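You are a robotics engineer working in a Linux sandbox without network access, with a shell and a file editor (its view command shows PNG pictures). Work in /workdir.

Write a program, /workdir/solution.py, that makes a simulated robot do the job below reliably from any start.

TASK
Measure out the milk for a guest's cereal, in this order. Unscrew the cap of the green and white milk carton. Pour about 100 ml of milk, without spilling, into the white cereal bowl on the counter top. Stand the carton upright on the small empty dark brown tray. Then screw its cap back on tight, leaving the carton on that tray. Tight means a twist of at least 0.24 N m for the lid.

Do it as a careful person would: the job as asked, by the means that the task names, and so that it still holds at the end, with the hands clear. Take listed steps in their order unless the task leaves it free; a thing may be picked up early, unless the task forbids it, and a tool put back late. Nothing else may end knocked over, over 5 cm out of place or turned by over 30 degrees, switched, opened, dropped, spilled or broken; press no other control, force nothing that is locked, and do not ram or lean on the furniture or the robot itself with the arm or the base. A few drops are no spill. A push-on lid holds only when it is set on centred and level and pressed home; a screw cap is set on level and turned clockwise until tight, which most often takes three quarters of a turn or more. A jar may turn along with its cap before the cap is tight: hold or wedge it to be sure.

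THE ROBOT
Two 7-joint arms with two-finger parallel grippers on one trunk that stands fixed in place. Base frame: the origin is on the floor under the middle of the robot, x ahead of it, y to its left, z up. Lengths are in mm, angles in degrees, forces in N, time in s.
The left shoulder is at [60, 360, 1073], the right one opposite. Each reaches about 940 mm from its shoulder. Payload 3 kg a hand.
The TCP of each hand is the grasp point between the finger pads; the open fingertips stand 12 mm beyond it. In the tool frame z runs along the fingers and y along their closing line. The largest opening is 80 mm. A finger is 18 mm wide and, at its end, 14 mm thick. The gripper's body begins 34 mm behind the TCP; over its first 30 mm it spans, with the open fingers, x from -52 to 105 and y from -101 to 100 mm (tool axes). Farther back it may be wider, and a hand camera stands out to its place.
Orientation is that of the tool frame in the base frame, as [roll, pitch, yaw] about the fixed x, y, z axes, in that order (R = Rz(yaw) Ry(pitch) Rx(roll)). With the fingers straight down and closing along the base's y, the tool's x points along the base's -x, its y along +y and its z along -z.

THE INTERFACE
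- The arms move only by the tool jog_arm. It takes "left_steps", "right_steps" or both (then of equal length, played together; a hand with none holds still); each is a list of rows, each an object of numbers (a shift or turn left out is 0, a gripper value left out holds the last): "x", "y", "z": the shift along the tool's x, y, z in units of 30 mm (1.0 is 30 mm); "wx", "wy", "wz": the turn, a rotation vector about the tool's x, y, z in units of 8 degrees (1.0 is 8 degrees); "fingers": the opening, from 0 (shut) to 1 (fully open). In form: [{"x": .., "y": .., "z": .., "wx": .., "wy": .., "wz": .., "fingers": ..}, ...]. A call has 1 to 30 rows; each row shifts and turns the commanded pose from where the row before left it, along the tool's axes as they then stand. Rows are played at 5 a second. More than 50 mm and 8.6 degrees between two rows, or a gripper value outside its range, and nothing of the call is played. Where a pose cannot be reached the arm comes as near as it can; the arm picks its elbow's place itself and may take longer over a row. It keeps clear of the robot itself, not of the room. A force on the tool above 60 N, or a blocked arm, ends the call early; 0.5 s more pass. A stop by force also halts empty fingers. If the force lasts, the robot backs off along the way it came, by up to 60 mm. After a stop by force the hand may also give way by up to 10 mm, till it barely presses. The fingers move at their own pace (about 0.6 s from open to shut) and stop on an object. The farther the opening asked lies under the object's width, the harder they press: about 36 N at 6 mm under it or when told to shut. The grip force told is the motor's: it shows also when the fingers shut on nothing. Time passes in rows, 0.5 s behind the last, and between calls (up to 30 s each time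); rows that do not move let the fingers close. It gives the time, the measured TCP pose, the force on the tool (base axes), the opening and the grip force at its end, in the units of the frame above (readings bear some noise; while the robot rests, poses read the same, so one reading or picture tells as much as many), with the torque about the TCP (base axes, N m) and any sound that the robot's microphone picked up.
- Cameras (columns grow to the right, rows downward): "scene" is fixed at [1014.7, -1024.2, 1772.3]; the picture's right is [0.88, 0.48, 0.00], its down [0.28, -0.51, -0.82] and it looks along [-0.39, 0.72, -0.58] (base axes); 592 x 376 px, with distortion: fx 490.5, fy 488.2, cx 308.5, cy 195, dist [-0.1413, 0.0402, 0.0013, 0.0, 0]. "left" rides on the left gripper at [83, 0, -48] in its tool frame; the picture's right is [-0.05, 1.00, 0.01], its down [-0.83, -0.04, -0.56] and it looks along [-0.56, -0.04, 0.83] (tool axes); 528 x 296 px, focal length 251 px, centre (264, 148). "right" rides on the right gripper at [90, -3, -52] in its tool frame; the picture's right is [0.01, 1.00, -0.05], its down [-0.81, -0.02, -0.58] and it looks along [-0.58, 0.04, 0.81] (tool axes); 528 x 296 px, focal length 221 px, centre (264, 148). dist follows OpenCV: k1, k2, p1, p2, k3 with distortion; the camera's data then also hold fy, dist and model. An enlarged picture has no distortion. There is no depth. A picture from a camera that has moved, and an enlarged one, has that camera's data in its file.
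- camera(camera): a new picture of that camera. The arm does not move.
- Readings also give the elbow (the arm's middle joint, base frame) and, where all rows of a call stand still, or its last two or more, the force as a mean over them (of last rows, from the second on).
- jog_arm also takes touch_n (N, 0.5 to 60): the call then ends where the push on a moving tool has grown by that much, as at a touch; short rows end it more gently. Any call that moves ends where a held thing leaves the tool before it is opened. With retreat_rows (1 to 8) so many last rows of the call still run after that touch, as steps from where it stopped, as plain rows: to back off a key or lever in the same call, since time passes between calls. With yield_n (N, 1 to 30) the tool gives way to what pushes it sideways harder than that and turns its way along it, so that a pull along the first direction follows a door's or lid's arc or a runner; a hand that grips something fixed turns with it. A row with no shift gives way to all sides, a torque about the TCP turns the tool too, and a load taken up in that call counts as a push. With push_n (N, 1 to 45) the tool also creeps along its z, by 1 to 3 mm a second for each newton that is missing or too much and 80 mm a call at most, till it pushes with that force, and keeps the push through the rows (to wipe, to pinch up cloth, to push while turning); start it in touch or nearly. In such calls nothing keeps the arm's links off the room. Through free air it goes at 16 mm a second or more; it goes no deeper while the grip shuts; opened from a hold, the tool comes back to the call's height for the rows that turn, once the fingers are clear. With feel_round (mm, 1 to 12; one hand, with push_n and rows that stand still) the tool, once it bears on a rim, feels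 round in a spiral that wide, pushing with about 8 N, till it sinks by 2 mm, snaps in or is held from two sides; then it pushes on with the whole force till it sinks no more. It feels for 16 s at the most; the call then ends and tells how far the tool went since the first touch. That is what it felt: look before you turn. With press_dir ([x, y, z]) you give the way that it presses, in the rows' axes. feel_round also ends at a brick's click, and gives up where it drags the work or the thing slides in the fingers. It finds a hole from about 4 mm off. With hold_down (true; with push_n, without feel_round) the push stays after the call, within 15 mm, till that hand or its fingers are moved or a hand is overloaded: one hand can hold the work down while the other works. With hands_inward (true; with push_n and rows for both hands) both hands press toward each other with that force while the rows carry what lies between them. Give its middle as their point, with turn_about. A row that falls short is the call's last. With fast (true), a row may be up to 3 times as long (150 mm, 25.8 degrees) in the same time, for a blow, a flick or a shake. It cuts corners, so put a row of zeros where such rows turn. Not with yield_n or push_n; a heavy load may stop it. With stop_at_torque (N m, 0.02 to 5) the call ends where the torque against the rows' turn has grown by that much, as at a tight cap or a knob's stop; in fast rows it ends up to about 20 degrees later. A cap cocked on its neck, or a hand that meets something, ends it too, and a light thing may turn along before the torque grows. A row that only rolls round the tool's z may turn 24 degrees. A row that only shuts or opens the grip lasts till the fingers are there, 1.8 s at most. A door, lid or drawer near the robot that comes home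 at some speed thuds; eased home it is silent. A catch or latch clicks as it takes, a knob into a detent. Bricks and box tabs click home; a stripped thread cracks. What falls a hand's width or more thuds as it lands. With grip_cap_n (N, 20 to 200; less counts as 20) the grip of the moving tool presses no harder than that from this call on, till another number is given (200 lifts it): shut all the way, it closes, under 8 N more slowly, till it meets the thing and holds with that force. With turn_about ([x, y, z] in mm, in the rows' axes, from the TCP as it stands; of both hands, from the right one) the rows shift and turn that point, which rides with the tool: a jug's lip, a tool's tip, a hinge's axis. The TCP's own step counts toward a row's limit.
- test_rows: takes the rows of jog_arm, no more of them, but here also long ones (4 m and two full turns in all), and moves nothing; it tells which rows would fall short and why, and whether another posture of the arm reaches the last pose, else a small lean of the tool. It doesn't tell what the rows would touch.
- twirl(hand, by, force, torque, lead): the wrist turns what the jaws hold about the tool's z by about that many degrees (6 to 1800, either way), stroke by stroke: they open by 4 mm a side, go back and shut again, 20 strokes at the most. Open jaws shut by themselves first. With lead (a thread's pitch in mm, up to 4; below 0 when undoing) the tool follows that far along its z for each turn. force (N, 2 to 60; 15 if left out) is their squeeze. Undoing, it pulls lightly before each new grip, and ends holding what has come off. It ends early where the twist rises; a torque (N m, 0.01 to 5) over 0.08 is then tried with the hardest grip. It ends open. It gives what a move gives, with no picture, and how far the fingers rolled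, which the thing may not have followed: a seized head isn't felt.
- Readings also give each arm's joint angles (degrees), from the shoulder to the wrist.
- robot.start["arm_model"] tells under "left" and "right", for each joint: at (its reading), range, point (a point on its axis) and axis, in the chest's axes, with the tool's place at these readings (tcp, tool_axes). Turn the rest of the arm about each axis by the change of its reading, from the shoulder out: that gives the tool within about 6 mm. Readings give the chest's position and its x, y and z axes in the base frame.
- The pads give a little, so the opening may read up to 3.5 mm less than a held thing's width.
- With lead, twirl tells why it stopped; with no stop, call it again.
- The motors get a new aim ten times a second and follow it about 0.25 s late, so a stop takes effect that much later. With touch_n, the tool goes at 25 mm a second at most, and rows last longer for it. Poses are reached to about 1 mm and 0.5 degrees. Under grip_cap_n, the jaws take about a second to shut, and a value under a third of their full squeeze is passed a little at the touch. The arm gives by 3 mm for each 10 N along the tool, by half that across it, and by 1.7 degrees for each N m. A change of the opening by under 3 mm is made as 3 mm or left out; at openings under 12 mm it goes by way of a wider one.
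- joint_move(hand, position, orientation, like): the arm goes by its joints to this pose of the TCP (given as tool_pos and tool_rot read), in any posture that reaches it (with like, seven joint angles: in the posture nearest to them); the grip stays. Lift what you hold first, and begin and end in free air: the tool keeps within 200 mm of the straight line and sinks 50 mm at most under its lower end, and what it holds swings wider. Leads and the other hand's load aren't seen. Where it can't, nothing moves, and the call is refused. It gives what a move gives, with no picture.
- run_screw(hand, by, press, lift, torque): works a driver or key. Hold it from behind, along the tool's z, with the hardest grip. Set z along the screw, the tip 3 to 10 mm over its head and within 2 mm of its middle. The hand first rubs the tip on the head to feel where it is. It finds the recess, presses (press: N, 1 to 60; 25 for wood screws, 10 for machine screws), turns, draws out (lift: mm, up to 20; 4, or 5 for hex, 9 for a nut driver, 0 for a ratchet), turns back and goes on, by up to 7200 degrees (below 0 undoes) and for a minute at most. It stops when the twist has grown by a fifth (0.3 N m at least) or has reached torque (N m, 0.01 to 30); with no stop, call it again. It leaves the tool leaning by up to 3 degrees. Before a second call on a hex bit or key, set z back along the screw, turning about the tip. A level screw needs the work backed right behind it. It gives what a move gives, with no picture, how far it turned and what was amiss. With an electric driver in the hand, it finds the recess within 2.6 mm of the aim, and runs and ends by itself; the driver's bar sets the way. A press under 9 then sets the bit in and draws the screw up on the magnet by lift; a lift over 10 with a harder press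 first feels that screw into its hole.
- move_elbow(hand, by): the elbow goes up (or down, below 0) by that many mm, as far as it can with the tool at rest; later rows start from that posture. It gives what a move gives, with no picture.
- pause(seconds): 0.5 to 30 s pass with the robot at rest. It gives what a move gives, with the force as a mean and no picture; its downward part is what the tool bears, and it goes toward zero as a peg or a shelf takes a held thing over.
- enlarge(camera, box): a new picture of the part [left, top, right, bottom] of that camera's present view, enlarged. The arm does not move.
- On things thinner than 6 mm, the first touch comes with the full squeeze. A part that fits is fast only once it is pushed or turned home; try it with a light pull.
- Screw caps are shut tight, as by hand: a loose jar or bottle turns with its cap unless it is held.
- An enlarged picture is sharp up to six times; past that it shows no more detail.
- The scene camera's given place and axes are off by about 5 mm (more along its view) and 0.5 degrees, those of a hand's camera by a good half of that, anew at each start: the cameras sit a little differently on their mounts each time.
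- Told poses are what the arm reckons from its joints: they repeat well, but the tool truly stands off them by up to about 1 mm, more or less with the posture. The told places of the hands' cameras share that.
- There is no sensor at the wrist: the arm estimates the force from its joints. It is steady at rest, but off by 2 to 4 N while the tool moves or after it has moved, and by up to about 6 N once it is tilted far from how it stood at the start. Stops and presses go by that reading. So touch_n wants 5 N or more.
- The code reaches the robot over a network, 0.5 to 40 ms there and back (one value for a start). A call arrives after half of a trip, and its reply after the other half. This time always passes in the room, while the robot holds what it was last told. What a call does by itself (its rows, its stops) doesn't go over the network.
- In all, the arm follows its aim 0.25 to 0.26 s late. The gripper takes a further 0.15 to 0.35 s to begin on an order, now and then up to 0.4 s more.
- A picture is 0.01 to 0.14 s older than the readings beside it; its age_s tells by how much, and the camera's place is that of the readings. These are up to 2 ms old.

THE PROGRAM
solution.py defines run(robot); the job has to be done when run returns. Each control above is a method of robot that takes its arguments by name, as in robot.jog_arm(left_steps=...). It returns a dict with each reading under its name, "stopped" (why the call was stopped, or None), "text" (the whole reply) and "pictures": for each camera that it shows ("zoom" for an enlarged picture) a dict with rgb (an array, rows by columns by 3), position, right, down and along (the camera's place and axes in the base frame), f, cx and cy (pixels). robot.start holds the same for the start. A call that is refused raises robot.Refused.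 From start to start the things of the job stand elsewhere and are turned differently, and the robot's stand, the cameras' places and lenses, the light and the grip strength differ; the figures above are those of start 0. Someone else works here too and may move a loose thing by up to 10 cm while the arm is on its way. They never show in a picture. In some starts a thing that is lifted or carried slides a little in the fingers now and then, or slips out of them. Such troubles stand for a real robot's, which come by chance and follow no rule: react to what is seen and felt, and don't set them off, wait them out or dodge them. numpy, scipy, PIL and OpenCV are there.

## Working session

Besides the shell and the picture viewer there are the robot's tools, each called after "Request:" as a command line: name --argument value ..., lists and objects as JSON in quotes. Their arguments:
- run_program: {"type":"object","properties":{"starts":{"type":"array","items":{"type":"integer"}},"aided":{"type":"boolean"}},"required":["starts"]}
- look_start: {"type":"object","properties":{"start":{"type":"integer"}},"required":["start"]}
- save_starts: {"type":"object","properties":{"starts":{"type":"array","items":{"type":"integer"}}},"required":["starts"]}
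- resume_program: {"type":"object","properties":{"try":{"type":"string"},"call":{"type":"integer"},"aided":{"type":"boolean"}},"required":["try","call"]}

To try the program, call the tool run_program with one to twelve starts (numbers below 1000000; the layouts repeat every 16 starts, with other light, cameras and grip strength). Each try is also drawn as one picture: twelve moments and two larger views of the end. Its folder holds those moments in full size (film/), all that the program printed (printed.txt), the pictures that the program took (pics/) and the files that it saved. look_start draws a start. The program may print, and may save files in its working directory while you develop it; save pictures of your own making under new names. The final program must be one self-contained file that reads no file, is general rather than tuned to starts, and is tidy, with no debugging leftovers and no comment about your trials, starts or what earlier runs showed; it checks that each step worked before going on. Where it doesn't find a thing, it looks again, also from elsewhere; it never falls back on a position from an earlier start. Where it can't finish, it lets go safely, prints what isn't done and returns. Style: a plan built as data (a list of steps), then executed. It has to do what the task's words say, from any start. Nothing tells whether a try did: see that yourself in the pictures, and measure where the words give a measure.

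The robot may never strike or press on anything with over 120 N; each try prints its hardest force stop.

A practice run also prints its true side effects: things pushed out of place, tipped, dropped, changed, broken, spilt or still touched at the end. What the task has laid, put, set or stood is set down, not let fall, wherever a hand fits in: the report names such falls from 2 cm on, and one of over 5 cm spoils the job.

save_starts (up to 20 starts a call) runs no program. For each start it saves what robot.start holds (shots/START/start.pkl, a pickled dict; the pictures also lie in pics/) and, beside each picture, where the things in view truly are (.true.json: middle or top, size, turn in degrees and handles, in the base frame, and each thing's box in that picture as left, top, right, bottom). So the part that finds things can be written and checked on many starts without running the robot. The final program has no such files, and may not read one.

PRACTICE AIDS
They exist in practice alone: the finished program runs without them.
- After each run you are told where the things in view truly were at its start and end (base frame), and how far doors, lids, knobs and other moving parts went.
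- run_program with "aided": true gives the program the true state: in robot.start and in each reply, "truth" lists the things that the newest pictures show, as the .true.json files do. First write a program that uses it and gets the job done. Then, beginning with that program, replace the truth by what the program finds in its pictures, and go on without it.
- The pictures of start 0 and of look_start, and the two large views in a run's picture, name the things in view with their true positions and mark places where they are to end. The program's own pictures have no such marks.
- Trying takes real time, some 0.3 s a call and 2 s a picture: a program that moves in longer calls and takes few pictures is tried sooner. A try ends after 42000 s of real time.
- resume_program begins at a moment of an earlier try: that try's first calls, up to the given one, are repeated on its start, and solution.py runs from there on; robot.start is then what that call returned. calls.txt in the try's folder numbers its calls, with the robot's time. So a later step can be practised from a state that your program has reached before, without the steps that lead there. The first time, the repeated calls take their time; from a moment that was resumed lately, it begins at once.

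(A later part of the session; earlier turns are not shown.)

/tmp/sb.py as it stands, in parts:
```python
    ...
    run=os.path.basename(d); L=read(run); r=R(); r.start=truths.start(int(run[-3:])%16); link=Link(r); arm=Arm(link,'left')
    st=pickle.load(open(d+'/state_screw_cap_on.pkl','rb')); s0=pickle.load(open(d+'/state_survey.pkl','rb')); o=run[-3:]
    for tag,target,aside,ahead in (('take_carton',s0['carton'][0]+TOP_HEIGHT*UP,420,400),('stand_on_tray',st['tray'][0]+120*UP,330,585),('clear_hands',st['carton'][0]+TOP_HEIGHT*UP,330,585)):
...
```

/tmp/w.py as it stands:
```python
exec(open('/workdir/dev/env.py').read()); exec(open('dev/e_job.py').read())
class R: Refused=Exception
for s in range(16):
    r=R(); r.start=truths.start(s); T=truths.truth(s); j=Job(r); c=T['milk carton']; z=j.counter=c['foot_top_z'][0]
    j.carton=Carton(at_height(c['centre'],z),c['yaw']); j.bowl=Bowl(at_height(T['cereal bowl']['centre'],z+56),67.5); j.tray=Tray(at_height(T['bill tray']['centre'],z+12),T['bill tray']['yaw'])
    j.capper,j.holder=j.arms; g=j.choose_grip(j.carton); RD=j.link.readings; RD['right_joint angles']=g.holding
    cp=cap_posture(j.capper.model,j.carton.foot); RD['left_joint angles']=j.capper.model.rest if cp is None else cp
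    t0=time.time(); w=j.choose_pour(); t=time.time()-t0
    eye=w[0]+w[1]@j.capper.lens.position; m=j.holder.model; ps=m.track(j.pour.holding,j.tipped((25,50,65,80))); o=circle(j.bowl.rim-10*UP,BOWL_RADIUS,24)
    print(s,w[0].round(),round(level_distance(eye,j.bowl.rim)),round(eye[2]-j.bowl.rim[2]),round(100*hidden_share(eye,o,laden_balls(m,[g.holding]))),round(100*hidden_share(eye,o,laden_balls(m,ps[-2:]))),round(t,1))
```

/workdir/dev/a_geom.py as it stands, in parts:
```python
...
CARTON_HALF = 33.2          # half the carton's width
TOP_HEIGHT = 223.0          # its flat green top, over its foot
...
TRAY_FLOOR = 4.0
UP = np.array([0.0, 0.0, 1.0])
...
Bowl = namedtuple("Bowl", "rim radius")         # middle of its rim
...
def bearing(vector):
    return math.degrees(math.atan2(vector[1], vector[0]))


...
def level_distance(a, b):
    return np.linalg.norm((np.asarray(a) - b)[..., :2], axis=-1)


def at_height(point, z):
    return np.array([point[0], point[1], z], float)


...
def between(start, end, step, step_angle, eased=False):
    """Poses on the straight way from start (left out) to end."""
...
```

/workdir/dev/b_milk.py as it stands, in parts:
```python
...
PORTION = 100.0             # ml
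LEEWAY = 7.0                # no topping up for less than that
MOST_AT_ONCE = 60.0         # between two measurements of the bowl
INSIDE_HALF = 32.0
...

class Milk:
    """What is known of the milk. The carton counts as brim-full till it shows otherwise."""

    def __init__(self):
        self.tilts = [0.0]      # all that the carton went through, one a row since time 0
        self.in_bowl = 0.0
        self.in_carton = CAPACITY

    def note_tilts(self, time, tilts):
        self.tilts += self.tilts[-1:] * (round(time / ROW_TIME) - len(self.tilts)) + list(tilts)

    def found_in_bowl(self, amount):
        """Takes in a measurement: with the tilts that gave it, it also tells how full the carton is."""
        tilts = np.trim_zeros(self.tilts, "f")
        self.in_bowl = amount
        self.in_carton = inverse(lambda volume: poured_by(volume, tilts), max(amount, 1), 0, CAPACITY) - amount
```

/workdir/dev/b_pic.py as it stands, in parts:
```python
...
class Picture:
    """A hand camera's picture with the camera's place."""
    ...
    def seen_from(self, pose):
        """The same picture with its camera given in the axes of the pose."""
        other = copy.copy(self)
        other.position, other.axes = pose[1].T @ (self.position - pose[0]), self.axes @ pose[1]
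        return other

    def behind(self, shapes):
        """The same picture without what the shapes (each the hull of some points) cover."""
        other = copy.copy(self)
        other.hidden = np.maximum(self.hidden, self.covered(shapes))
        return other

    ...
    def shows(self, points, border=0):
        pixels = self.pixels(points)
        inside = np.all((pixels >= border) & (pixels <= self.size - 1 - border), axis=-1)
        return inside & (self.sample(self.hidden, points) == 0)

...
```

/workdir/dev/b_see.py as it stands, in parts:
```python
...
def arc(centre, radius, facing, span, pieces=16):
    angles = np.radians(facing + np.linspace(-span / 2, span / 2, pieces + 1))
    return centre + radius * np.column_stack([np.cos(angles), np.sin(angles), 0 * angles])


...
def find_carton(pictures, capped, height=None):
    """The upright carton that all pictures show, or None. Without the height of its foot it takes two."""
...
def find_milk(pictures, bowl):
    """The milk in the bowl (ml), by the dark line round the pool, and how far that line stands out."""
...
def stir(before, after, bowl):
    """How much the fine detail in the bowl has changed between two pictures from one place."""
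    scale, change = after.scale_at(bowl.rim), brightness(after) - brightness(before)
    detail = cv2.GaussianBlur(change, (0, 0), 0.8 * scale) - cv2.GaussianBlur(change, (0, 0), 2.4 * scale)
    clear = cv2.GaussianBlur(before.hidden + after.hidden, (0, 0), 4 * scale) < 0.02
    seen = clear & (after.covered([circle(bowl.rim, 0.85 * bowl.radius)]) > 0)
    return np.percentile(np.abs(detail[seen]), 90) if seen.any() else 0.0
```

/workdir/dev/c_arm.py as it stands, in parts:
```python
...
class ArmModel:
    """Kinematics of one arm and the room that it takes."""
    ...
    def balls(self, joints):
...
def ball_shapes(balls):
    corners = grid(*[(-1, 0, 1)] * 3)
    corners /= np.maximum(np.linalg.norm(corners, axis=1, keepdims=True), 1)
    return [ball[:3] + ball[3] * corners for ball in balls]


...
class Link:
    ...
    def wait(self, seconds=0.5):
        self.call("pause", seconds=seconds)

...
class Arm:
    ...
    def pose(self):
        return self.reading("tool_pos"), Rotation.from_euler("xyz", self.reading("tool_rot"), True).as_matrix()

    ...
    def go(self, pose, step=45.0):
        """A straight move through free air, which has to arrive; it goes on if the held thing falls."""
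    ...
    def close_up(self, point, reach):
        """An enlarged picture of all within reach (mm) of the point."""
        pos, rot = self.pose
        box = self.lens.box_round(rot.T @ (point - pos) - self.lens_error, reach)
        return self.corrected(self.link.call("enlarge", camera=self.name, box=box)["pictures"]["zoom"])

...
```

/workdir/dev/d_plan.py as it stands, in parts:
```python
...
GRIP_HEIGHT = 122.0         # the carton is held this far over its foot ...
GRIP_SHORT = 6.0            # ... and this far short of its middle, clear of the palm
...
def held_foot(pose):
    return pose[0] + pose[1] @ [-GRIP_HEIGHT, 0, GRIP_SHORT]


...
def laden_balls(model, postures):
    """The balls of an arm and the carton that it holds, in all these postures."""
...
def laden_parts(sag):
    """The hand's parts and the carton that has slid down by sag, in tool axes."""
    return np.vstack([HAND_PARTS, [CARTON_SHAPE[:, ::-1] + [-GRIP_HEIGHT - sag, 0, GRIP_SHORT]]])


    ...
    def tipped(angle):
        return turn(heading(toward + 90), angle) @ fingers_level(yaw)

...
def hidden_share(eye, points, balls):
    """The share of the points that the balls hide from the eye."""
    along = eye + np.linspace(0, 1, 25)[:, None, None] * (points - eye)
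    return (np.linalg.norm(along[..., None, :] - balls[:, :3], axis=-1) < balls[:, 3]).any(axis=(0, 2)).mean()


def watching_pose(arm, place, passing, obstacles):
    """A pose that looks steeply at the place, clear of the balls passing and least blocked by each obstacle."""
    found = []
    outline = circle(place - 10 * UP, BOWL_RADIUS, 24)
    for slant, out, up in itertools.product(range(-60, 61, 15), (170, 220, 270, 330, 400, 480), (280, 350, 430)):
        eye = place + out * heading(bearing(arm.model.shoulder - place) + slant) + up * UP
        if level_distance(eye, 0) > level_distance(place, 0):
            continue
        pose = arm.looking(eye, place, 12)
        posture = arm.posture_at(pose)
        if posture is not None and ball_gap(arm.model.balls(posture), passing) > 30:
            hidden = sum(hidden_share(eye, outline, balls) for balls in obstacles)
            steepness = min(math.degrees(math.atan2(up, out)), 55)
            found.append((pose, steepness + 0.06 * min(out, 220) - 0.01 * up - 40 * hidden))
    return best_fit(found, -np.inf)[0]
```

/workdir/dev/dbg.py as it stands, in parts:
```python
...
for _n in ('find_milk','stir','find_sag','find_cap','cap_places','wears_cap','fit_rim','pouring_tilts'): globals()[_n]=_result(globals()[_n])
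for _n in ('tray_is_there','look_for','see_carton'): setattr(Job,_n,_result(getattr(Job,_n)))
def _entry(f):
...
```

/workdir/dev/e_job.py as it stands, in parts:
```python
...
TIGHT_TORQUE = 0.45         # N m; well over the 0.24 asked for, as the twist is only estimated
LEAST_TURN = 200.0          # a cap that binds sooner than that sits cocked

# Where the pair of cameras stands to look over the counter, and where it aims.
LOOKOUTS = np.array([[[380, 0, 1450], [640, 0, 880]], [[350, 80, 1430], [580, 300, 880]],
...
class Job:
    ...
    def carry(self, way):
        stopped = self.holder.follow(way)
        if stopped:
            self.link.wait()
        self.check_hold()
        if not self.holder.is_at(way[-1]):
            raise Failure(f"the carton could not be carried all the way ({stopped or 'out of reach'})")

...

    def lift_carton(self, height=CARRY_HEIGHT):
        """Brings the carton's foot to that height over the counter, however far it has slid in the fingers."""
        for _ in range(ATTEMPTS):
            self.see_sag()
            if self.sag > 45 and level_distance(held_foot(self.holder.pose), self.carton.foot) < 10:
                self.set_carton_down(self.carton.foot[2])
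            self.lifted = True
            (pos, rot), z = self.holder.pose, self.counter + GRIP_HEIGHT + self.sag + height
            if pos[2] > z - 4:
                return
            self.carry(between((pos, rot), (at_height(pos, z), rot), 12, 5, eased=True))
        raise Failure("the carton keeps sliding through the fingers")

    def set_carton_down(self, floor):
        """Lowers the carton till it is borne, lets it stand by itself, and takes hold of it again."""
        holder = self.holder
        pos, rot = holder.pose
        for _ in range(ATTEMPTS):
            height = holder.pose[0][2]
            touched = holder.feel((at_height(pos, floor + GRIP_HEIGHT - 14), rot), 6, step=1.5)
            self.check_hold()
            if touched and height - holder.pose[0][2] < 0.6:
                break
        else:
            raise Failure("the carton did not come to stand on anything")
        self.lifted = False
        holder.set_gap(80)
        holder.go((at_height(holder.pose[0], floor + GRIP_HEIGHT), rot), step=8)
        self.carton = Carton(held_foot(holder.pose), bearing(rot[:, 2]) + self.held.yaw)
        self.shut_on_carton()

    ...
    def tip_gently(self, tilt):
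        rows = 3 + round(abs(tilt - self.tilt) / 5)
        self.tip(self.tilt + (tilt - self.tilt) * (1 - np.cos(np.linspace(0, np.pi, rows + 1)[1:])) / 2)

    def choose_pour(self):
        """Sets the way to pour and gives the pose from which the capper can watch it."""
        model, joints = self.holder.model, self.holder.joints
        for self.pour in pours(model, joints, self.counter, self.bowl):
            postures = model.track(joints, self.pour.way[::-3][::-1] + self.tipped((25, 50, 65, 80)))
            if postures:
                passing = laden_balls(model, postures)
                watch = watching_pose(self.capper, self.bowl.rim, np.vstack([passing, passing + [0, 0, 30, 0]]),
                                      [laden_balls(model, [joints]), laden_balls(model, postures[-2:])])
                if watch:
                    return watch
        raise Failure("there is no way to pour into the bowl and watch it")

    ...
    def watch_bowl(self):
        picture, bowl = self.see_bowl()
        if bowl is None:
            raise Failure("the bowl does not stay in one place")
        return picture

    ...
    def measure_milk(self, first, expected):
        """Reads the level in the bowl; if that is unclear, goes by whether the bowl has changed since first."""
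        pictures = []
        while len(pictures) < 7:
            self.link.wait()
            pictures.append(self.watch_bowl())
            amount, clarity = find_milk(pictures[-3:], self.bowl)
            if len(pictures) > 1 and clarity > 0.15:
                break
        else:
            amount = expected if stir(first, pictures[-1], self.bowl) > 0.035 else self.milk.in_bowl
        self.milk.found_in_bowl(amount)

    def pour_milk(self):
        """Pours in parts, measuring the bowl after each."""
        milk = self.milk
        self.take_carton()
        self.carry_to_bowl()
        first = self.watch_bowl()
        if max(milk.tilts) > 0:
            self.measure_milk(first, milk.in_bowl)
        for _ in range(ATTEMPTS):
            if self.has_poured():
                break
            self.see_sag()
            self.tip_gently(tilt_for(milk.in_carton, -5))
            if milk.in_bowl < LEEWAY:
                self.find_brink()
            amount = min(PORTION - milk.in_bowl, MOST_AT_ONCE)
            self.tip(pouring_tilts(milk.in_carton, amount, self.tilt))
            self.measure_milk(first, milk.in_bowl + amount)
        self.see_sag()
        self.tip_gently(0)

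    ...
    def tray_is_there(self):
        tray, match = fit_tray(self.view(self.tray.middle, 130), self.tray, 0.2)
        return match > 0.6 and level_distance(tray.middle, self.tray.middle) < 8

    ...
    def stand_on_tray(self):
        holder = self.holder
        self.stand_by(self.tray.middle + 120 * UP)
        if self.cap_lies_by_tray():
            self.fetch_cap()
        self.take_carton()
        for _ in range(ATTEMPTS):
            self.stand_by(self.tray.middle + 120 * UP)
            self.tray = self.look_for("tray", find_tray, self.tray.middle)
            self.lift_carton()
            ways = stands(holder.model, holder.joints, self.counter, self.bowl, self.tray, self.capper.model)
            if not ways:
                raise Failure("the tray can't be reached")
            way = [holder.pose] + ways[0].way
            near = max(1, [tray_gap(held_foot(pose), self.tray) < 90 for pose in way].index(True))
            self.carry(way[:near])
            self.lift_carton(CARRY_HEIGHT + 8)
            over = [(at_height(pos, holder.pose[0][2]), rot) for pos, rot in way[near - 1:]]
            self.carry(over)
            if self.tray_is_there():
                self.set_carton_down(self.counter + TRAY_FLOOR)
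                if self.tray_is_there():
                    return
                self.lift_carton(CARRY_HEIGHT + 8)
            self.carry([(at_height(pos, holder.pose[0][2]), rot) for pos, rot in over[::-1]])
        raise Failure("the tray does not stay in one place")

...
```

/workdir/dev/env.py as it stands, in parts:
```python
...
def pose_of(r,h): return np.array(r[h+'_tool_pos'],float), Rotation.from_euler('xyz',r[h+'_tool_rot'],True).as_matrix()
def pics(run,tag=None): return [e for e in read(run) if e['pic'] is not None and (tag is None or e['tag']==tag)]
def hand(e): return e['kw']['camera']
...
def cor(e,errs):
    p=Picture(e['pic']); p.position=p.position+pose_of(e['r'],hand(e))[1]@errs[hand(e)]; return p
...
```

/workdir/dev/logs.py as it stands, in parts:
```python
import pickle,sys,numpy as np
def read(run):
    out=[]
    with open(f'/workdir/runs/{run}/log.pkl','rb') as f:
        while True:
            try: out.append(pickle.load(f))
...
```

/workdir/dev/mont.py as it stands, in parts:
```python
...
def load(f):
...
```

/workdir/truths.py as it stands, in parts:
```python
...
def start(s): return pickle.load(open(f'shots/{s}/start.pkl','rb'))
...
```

```bash
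cd /workdir; python3 - <<'E'
s=open('/tmp/sb.py').read()
s=s.replace("    st=pickle","    e=[e for e in L if e['control']=='camera' and hand(e)=='left'][0]; arm.lens=Picture(e['pic']).seen_from(pose_of(e['r'],'left'))\n    st=pickle")
open('/tmp/sb.py','w').write(s)
E
python3 /tmp/sb.py; cat > /tmp/tl.py <<'E'
exec(open('/workdir/dev/env.py').read())
import glob
MODEL=ArmModel(truths.start(0),'right')
for d in sorted(glob.glob('runs/018_start*')+glob.glob('runs/020_start*')):
    run=os.path.basename(d); st=pickle.load(open(d+'/state_pour_milk.pkl','rb')); bowl=Bowl(*st['bowl']); es=pics(run,'measure_milk'); o=run[-3:]
    for e in (es[0],es[-1]):
        pos,rot=pose_of(e['r'],'right'); p=cor(e,st['lens']); j=np.array(e['r']['right_joint angles'])
        m=p.behind([*(pos+laden_parts(st['sag'])@rot.T),*ball_shapes(MODEL.balls(j))])
        wall=arc(bowl.rim-25*UP,52,bearing(bowl.rim-p.position),200,30)
        o+=' | tilt %.0f mask %.2f balls %.2f'%(math.degrees(math.acos(rot[2,0])),1-m.shows(wall).mean(),hidden_share(p.position,wall,laden_balls(MODEL,[j])))
    print(o,'eye az %.0f out %.0f up %.0f'%(bearing(p.position-bowl.rim),level_distance(p.position,bowl.rim),p.position[2]-bowl.rim[2]),'yaw %.0f'%bearing(rot[:,2]),bowl.rim.round())
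E
python3 /tmp/tl.py
```

```text
216 | take_ 66(j2) 58(j2) 51(j2) | stand 30(j4) 42(j4) 51(j4) | clear 24(j4) 39(j4) 50(j4) [  -5.   12.  -19.   51.   28.  118. -100.]
217 | take_ 68(j2) 60(j2) 53(j2) | stand 22(j4) 38(j4) 50(j4) | clear 23(j4) 40(j4) 52(j4) [ -3.  12.  -0.  51.  24. 114. -70.]
218 | take_ 67(j4) 65(j2) 57(j2) | stand 1(j4) 28(j4) 40(j4) | clear - 20(j4) 36(j4) [ -14.   27.  -13.   24.   30.  139. -102.]
219 | take_ 67(j2) 59(j2) 51(j2) | stand 7(j4) 30(j4) 42(j4) | clear - 25(j4) 40(j4) [-14.  27. -18.  27.  38. 136. -92.]
220 | take_ 68(j2) 61(j2) 54(j2) | stand 24(j4) 38(j4) 48(j4) | clear 18(j4) 36(j4) 47(j4) [ -8.  15. -14.  46.  27. 122. -96.]
221 | take_ 68(j2) 61(j2) 54(j2) | stand 34(j4) 46(j4) 54(j4) | clear 32(j4) 44(j4) 54(j4) [ -6.   7.  -0.  59.  21. 112. -86.]
222 | take_ 69(j2) 61(j2) 54(j2) | stand 14(j4) 34(j4) 47(j4) | clear 11(j4) 35(j4) 48(j4) [ -6.  20.  -6.  36.  34. 129. -79.]
223 | take_ 67(j2) 59(j2) 52(j2) | stand 31(j4) 43(j4) 53(j4) | clear 28(j4) 43(j4) 53(j4) [ -5.   9.  -7.  56.  27. 116. -89.]
226 | take_ 68(j2) 60(j2) 52(j2) | stand 16(j4) 34(j4) 46(j4) | clear 7(j4) 32(j4) 45(j4) [-13.  22. -12.  33.  37. 131. -91.]
227 | take_ 60(j4) 66(j4) 61(j2) | stand 40(j4) 53(j4) 61(j4) | clear 28(j4) 46(j4) 56(j4) [  21.    8.  -48.   56.   13.  126. -156.]
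228 | take_ 68(j2) 61(j2) 54(j2) | stand 35(j4) 47(j4) 56(j4) | clear 35(j4) 47(j4) 57(j4) [  3.   5.  -3.  63.  22. 106. -78.]
231 | take_ 67(j2) 60(j2) 52(j2) | stand 18(j4) 34(j4) 45(j4) | clear - 30(j4) 42(j4) [-16.  27. -12.  25.  32. 132. -95.]
208 | tilt 64 mask 0.00 balls 0.00 | tilt 64 mask 0.00 balls 0.00 eye az 108 out 398 up 355 yaw -43 [ 771. -282.  939.]
209 | tilt 57 mask 0.00 balls 0.00 | tilt 59 mask 0.00 balls 0.00 eye az 99 out 271 up 351 yaw -30 [ 738. -105.  946.]
210 | tilt 64 mask 0.00 balls 0.00 | tilt 65 mask 0.00 balls 0.00 eye az 104 out 331 up 280 yaw -62 [ 701. -299.  941.]
211 | tilt 60 mask 0.00 balls 0.00 | tilt 62 mask 0.00 balls 0.00 eye az 126 out 172 up 283 yaw -4 [763. 262. 944.]
212 | tilt 59 mask 0.00 balls 0.00 | tilt 60 mask 0.00 balls 0.00 eye az 87 out 331 up 280 yaw -76 [ 613. -271.  930.]
213 | tilt 60 mask 0.00 balls 0.00 | tilt 62 mask 0.00 balls 0.00 eye az 89 out 326 up 352 yaw -60 [ 678. -268.  930.]
214 | tilt 60 mask 0.00 balls 0.00 | tilt 62 mask 0.00 balls 0.00 eye az 104 out 175 up 281 yaw -24 [701. -21. 929.]
215 | tilt 57 mask 0.13 balls 0.10 | tilt 59 mask 0.06 balls 0.00 eye az 100 out 404 up 281 yaw -80 [ 691. -372.  945.]
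216 | tilt 64 mask 0.45 balls 0.32 | tilt 65 mask 0.48 balls 0.32 eye az 122 out 268 up 351 yaw -56 [ 695. -226.  937.]
217 | tilt 61 mask 0.00 balls 0.00 | tilt 63 mask 0.00 balls 0.00 eye az 123 out 327 up 351 yaw -43 [ 779. -283.  933.]
218 | tilt 60 mask 0.00 balls 0.00 | tilt 61 mask 0.03 balls 0.00 eye az 130 out 326 up 429 yaw -32 [ 771. -132.  945.]
219 | tilt 64 mask 0.00 balls 0.00 | tilt 65 mask 0.06 balls 0.00 eye az 119 out 394 up 431 yaw -49 [ 759. -359.  929.]
220 | tilt 62 mask 0.00 balls 0.00 | tilt 63 mask 0.00 balls 0.00 eye az 117 out 403 up 435 yaw -50 [ 707. -364.  938.]
221 | tilt 57 mask 0.06 balls 0.00 | tilt 58 mask 0.00 balls 0.00 eye az 95 out 399 up 357 yaw -86 [ 622. -424.  936.]
222 | tilt 62 mask 0.65 balls 0.45 | tilt 62 mask 0.68 balls 0.45 eye az 117 out 328 up 435 yaw -62 [ 677. -302.  939.]
223 | tilt 58 mask 0.00 balls 0.00 | tilt 60 mask 0.00 balls 0.00 eye az 88 out 274 up 352 yaw -72 [ 637. -233.  928.]
226 | tilt 58 mask 0.00 balls 0.00 | tilt 60 mask 0.10 balls 0.00 eye az 103 out 398 up 434 yaw -60 [ 698. -297.  941.]
227 | tilt 64 mask 0.00 balls 0.00 | tilt 65 mask 0.00 balls 0.00 eye az 126 out 219 up 352 yaw -5 [762. 263. 945.]
228 | tilt 59 mask 0.65 balls 0.55 | tilt 60 mask 0.61 balls 0.48 eye az 116 out 215 up 351 yaw -76 [ 614. -274.  927.]
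231 | tilt 64 mask 0.65 balls 0.55 | tilt 65 mask 0.68 balls 0.55 eye az 115 out 321 up 347 yaw -82 [ 693. -373.  939.]
```

```bash
cd /workdir; python3 - <<'E'
def sub(f,a,b):
    s=open(f).read(); assert s.count(a)==1,(f,a,s.count(a)); open(f,'w').write(s.replace(a,b))
J='dev/e_job.py'; P='dev/d_plan.py'; A='dev/c_arm.py'; M='dev/b_milk.py'
sub(J,"self.tipped((25, 50, 65, 80)))","self.tipped((25, 50, 56, 61, 66, 80)))")
sub(J,"[laden_balls(model, [joints]), laden_balls(model, postures[-2:])])","[laden_balls(model, [posture]) for posture in [joints] + postures[-4:]])")
sub(J,'''        """Reads the level in the bowl; if that is unclear, goes by whether the bowl has changed since first."""
        pictures = []
        while len(pictures) < 7:
            self.link.wait()
            pictures.append(self.watch_bowl())
            amount, clarity = find_milk(pictures[-3:], self.bowl)
            if len(pictures) > 1 and clarity > 0.15:
                break
        else:
            amount = expected if stir(first, pictures[-1], self.bowl) > 0.035 else self.milk.in_bowl
        self.milk.found_in_bowl(amount)
''','''        """Reads the level in the bowl; unclear readings count only if the bowl has changed since first."""
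        pictures, readings = [], []
        while len(pictures) < 7:
            self.link.wait()
            pictures.append(self.watch_bowl())
            readings.append(find_milk(pictures[-3:], self.bowl))
            amount, clarity = readings[-1]
            if len(pictures) > 1 and clarity > 0.15:
                break
            if len(pictures) == 3:
                self.tip_gently(min(self.tilt, OUT_OF_VIEW))
        else:
            changed = stir(first, pictures[-1], self.bowl) > 0.035
            amount = likely_amount(readings, expected) if changed else self.milk.in_bowl
        self.milk.found_in_bowl(amount)
''')
sub(J,"amount = min(PORTION - milk.in_bowl, MOST_AT_ONCE)","amount = min(CAUTION * (PORTION - milk.in_bowl), MOST_AT_ONCE)")
sub(J,'''LEAST_TURN = 200.0          # a cap that binds sooner than that sits cocked
''','''LEAST_TURN = 200.0          # a cap that binds sooner than that sits cocked
OUT_OF_VIEW = 35.0          # the tilt at which the carton hides little of the bowl
''')
sub(M,'''LEEWAY = 7.0                # no topping up for less than that
''','''LEEWAY = 8.0                # no topping up for less than that
CAUTION = 0.92              # topping up is aimed a little short, as too much can't be taken back
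''')
sub(M,'''class Milk:
''','''def likely_amount(readings, expected):
    """The amount that unclear readings (amount, clarity) point to; the clearer ones count for most."""
    amounts, clarities = np.array([*readings, (expected, 0.08)]).T
    weights = np.maximum(clarities, 0) ** 3 * np.exp(-0.5 * ((amounts - expected) / 20) ** 2)
    return np.average(amounts, weights=weights)


class Milk:
''')
# 6
sub(J,'''    def lift_carton(self''','''    def see_slide(self):
        """How far the carried carton has slid toward the fingertips, as the capper's camera shows it."""
        pos, rot = self.holder.pose
        foot = held_foot((pos, rot)) - self.sag * UP
        carton = find_carton([self.capper.close_up(foot + TOP_HEIGHT * UP, 80)], self.capped, foot[2])
        return np.clip((carton.foot - foot) @ rot[:, 2], 0, CARTON_HALF - GRIP_SHORT) if carton else 0.0

    def lift_carton(self''')
sub(J,"    def set_carton_down(self, floor):","    def set_carton_down(self, floor, slide=0.0):")
sub(J,'''        holder.go((at_height(holder.pose[0], floor + GRIP_HEIGHT), rot), step=8)
''','''        deeper = max(slide - GRIP_SHORT, 0) * rot[:, 2]
        holder.go((at_height(holder.pose[0] + deeper, floor + GRIP_HEIGHT), rot), step=8)
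''')
sub(J,'''            self.carry(over)
            if self.tray_is_there():
                self.set_carton_down(self.counter + TRAY_FLOOR)
''','''            self.carry(over)
            slide, (pos, rot) = self.see_slide(), holder.pose
            self.carry(between((pos, rot), (pos - slide * rot[:, 2], rot), 8, 5))
            if self.tray_is_there():
                self.set_carton_down(self.counter + TRAY_FLOOR, slide)
''')
E
sed -n 60,115p dev/a_geom.py; sed -i 's/ps=m.track(j.pour.holding,j.tipped((25,50,65,80)))/ps=m.track(j.pour.holding,j.tipped((25,35,45,56,61,66,80)))/; s/round(100\*hidden_share(eye,o,laden_balls(m,ps\[-2:\])))/[round(100*hidden_share(eye,o,laden_balls(m,[q]))) for q in ps[-6:]],round(bearing(eye-j.bowl.rim))/' /tmp/w.py; python3 /tmp/w.py
```

```text
def bearing(vector):
    return math.degrees(math.atan2(vector[1], vector[0]))


def wrap(angle, period=360.0):
    return (angle + period / 2) % period - period / 2


def level_distance(a, b):
    return np.linalg.norm((np.asarray(a) - b)[..., :2], axis=-1)


def at_height(point, z):
    return np.array([point[0], point[1], z], float)


def turn(axis, angle):
    x, y, z = axis
    c, s = math.cos(math.radians(angle)), math.sin(math.radians(angle))
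    k = 1.0 - c
    return np.array([[c + x * x * k, x * y * k - z * s, x * z * k + y * s],
                     [x * y * k + z * s, c + y * y * k, y * z * k - x * s],
                     [x * z * k - y * s, y * z * k + x * s, c + z * z * k]])


def rotation_vector(rot):
    return Rotation.from_matrix(rot).as_rotvec(degrees=True)


def fingers_down(yaw):
    """Tool pointing down, its camera looking along the heading yaw."""
    return turn(UP, yaw) @ np.diag([-1.0, 1.0, -1.0])


def fingers_level(yaw):
    """Tool pointing along the heading yaw, its camera on top."""
    return np.column_stack([UP, heading(yaw - 90), heading(yaw)])


def between(start, end, step, step_angle, eased=False):
    """Poses on the straight way from start (left out) to end."""
    shift, spin = end[0] - start[0], rotation_vector(end[1] @ start[1].T)
    length = max(np.linalg.norm(shift) / step, np.linalg.norm(spin) / step_angle)
    count = max(1, math.ceil(length * (math.pi / 2 if eased else 1.0)))
    parts = np.arange(1, count + 1) / count
    if eased:
        parts = (1 - np.cos(np.pi * parts)) / 2
    return [(start[0] + part * shift,
             Rotation.from_rotvec(part * spin, degrees=True).as_matrix() @ start[1]) for part in parts]


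def circle(centre, radius, count=36):
    angles = np.arange(count) * 2 * np.pi / count
    return centre + radius * np.column_stack([np.cos(angles), np.sin(angles), 0 * angles])


0 [ 705.  -53. 1216.] 330 280 0 [0, 0, 0, 0, 0, 12] 108 0.5
1 [ 713.   58. 1201.] 270 280 0 [0, 0, 0, 0, 0, 12] 101 0.5
2 [ 707.   -3. 1291.] 400 350 0 [0, 0, 0, 0, 0, 17] 89 0.6
3 [ 688.  358. 1189.] 220 280 0 [0, 0, 0, 0, 8, 17] 127 0.6
4 [ 624.  -46. 1212.] 330 280 38 [8, 12, 0, 0, 0, 17] 86 0.5
5 [ 644.  -98. 1249.] 270 350 0 [4, 8, 8, 17, 21, 25] 105 0.5
6 [ 663.   87. 1196.] 220 280 0 [0, 0, 0, 0, 8, 12] 104 0.6
7 [ 714.    6. 1232.] 480 280 0 [8, 21, 12, 0, 0, 12] 86 0.4
8 [ 691.    9. 1262.] 330 350 25 [0, 0, 0, 0, 8, 17] 92 0.5
9 [ 645.  -91. 1260.] 330 350 17 [8, 12, 0, 4, 17, 21] 123 0.6
10 [ 753.   36. 1218.] 270 280 0 [0, 0, 0, 0, 0, 12] 100 0.6
11 [ 675.  -65. 1277.] 400 350 0 [0, 0, 0, 0, 0, 17] 104 0.5
12 [ 662. -132. 1214.] 330 280 0 [0, 0, 0, 0, 0, 12] 102 0.5
13 [ 686.  -45. 1225.] 480 280 0 [12, 17, 12, 0, 0, 12] 81 0.5
14 [ 692.   -1. 1274.] 400 350 0 [0, 0, 0, 0, 0, 17] 88 0.5
15 [ 637.  -67. 1196.] 270 280 0 [0, 12, 0, 0, 8, 21] 89 0.5
```

```bash
cd /workdir; python3 - <<'E'
def sub(f,a,b):
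    s=open(f).read(); assert s.count(a)==1,(f,a,s.count(a)); open(f,'w').write(s.replace(a,b))
J='dev/e_job.py'; P='dev/d_plan.py'; A='dev/c_arm.py'; M='dev/b_milk.py'
sub(J,'''            if len(pictures) == 3:
                self.tip_gently(min(self.tilt, OUT_OF_VIEW))
''','')
sub(J,'''OUT_OF_VIEW = 35.0          # the tilt at which the carton hides little of the bowl
''','')
sub(P,"        if level_distance(eye, 0) > level_distance(place, 0):","        if level_distance(eye, 0) > level_distance(place, 0) or out > 1.5 * up:")
sub('dev/dbg.py',"('tray_is_there','look_for','see_carton')","('tray_is_there','look_for','see_carton','see_slide')")
E
python3 /tmp/w.py; cat > /tmp/la.py <<'E'
exec(open('/workdir/dev/env.py').read())
for t,e in (("107/0.27 103/0.12 102/0.04 132/0.04 125/0.03 102/0.01 110/0.04",100),("138/0.06 92/0.01 92/0.04 93/0.11 94/0.12 95/0.13 95/0.12",100),("79/0.13 80/0.14 81/0.14 82/0.15 81/0.13 81/0.11 81/0.08",60),("250/0.1 250/.1 5/0.12 5/0.1 5/.1 5/.1 5/.1",60),("25/0.1 25/.1 25/0.12 25/0.1 25/.1 25/.1 25/.1",60)):
    print(likely_amount([tuple(map(float,x.split('/'))) for x in t.split()],e))
E
python3 /tmp/la.py; python3 dev/t_mc.py 5 60 | tail -4; dev/build.sh dbg.py
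```

```text
0 [ 705.  -53. 1216.] 330 280 0 [0, 0, 0, 0, 0, 12] 108 0.4
1 [ 713.   58. 1201.] 270 280 0 [0, 0, 0, 0, 0, 12] 101 0.5
2 [ 707.   -3. 1291.] 400 350 0 [0, 0, 0, 0, 0, 17] 89 0.6
3 [ 688.  358. 1189.] 220 280 0 [0, 0, 0, 0, 8, 17] 127 0.6
4 [ 624.  -46. 1212.] 330 280 38 [8, 12, 0, 0, 0, 17] 86 0.5
5 [ 644.  -98. 1249.] 270 350 0 [4, 8, 8, 17, 21, 25] 105 0.5
6 [ 663.   87. 1196.] 220 280 0 [0, 0, 0, 0, 8, 12] 104 0.6
7 [ 631.  -79. 1282.] 400 350 0 [25, 25, 21, 8, 17, 29] 101 0.4
8 [ 691.    9. 1262.] 330 350 25 [0, 0, 0, 0, 8, 17] 92 0.5
9 [ 645.  -91. 1260.] 330 350 17 [8, 12, 0, 4, 17, 21] 123 0.6
10 [ 753.   36. 1218.] 270 280 0 [0, 0, 0, 0, 0, 12] 100 0.6
11 [ 675.  -65. 1277.] 400 350 0 [0, 0, 0, 0, 0, 17] 104 0.5
12 [ 662. -132. 1214.] 330 280 0 [0, 0, 0, 0, 0, 12] 102 0.5
13 [ 594. -121. 1277.] 400 350 0 [25, 25, 21, 8, 21, 25] 96 0.5
14 [ 692.   -1. 1274.] 400 350 0 [0, 0, 0, 0, 0, 17] 88 0.5
15 [ 637.  -67. 1196.] 270 280 0 [0, 12, 0, 0, 8, 21] 89 0.5
106.52573732917597
94.96607576775324
79.56644924735767
48.82435553679866
33.207769388420786
[[220.  270.  330.  400.  400.  480.  480. ]
 [280.  280.  280.  350.  350.  350.  430. ]
 [  0.    0.    0.    0.   18.8  33.3  58.3]
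 [  8.3  16.7  16.7  20.8  25.   29.2  50. ]]
```

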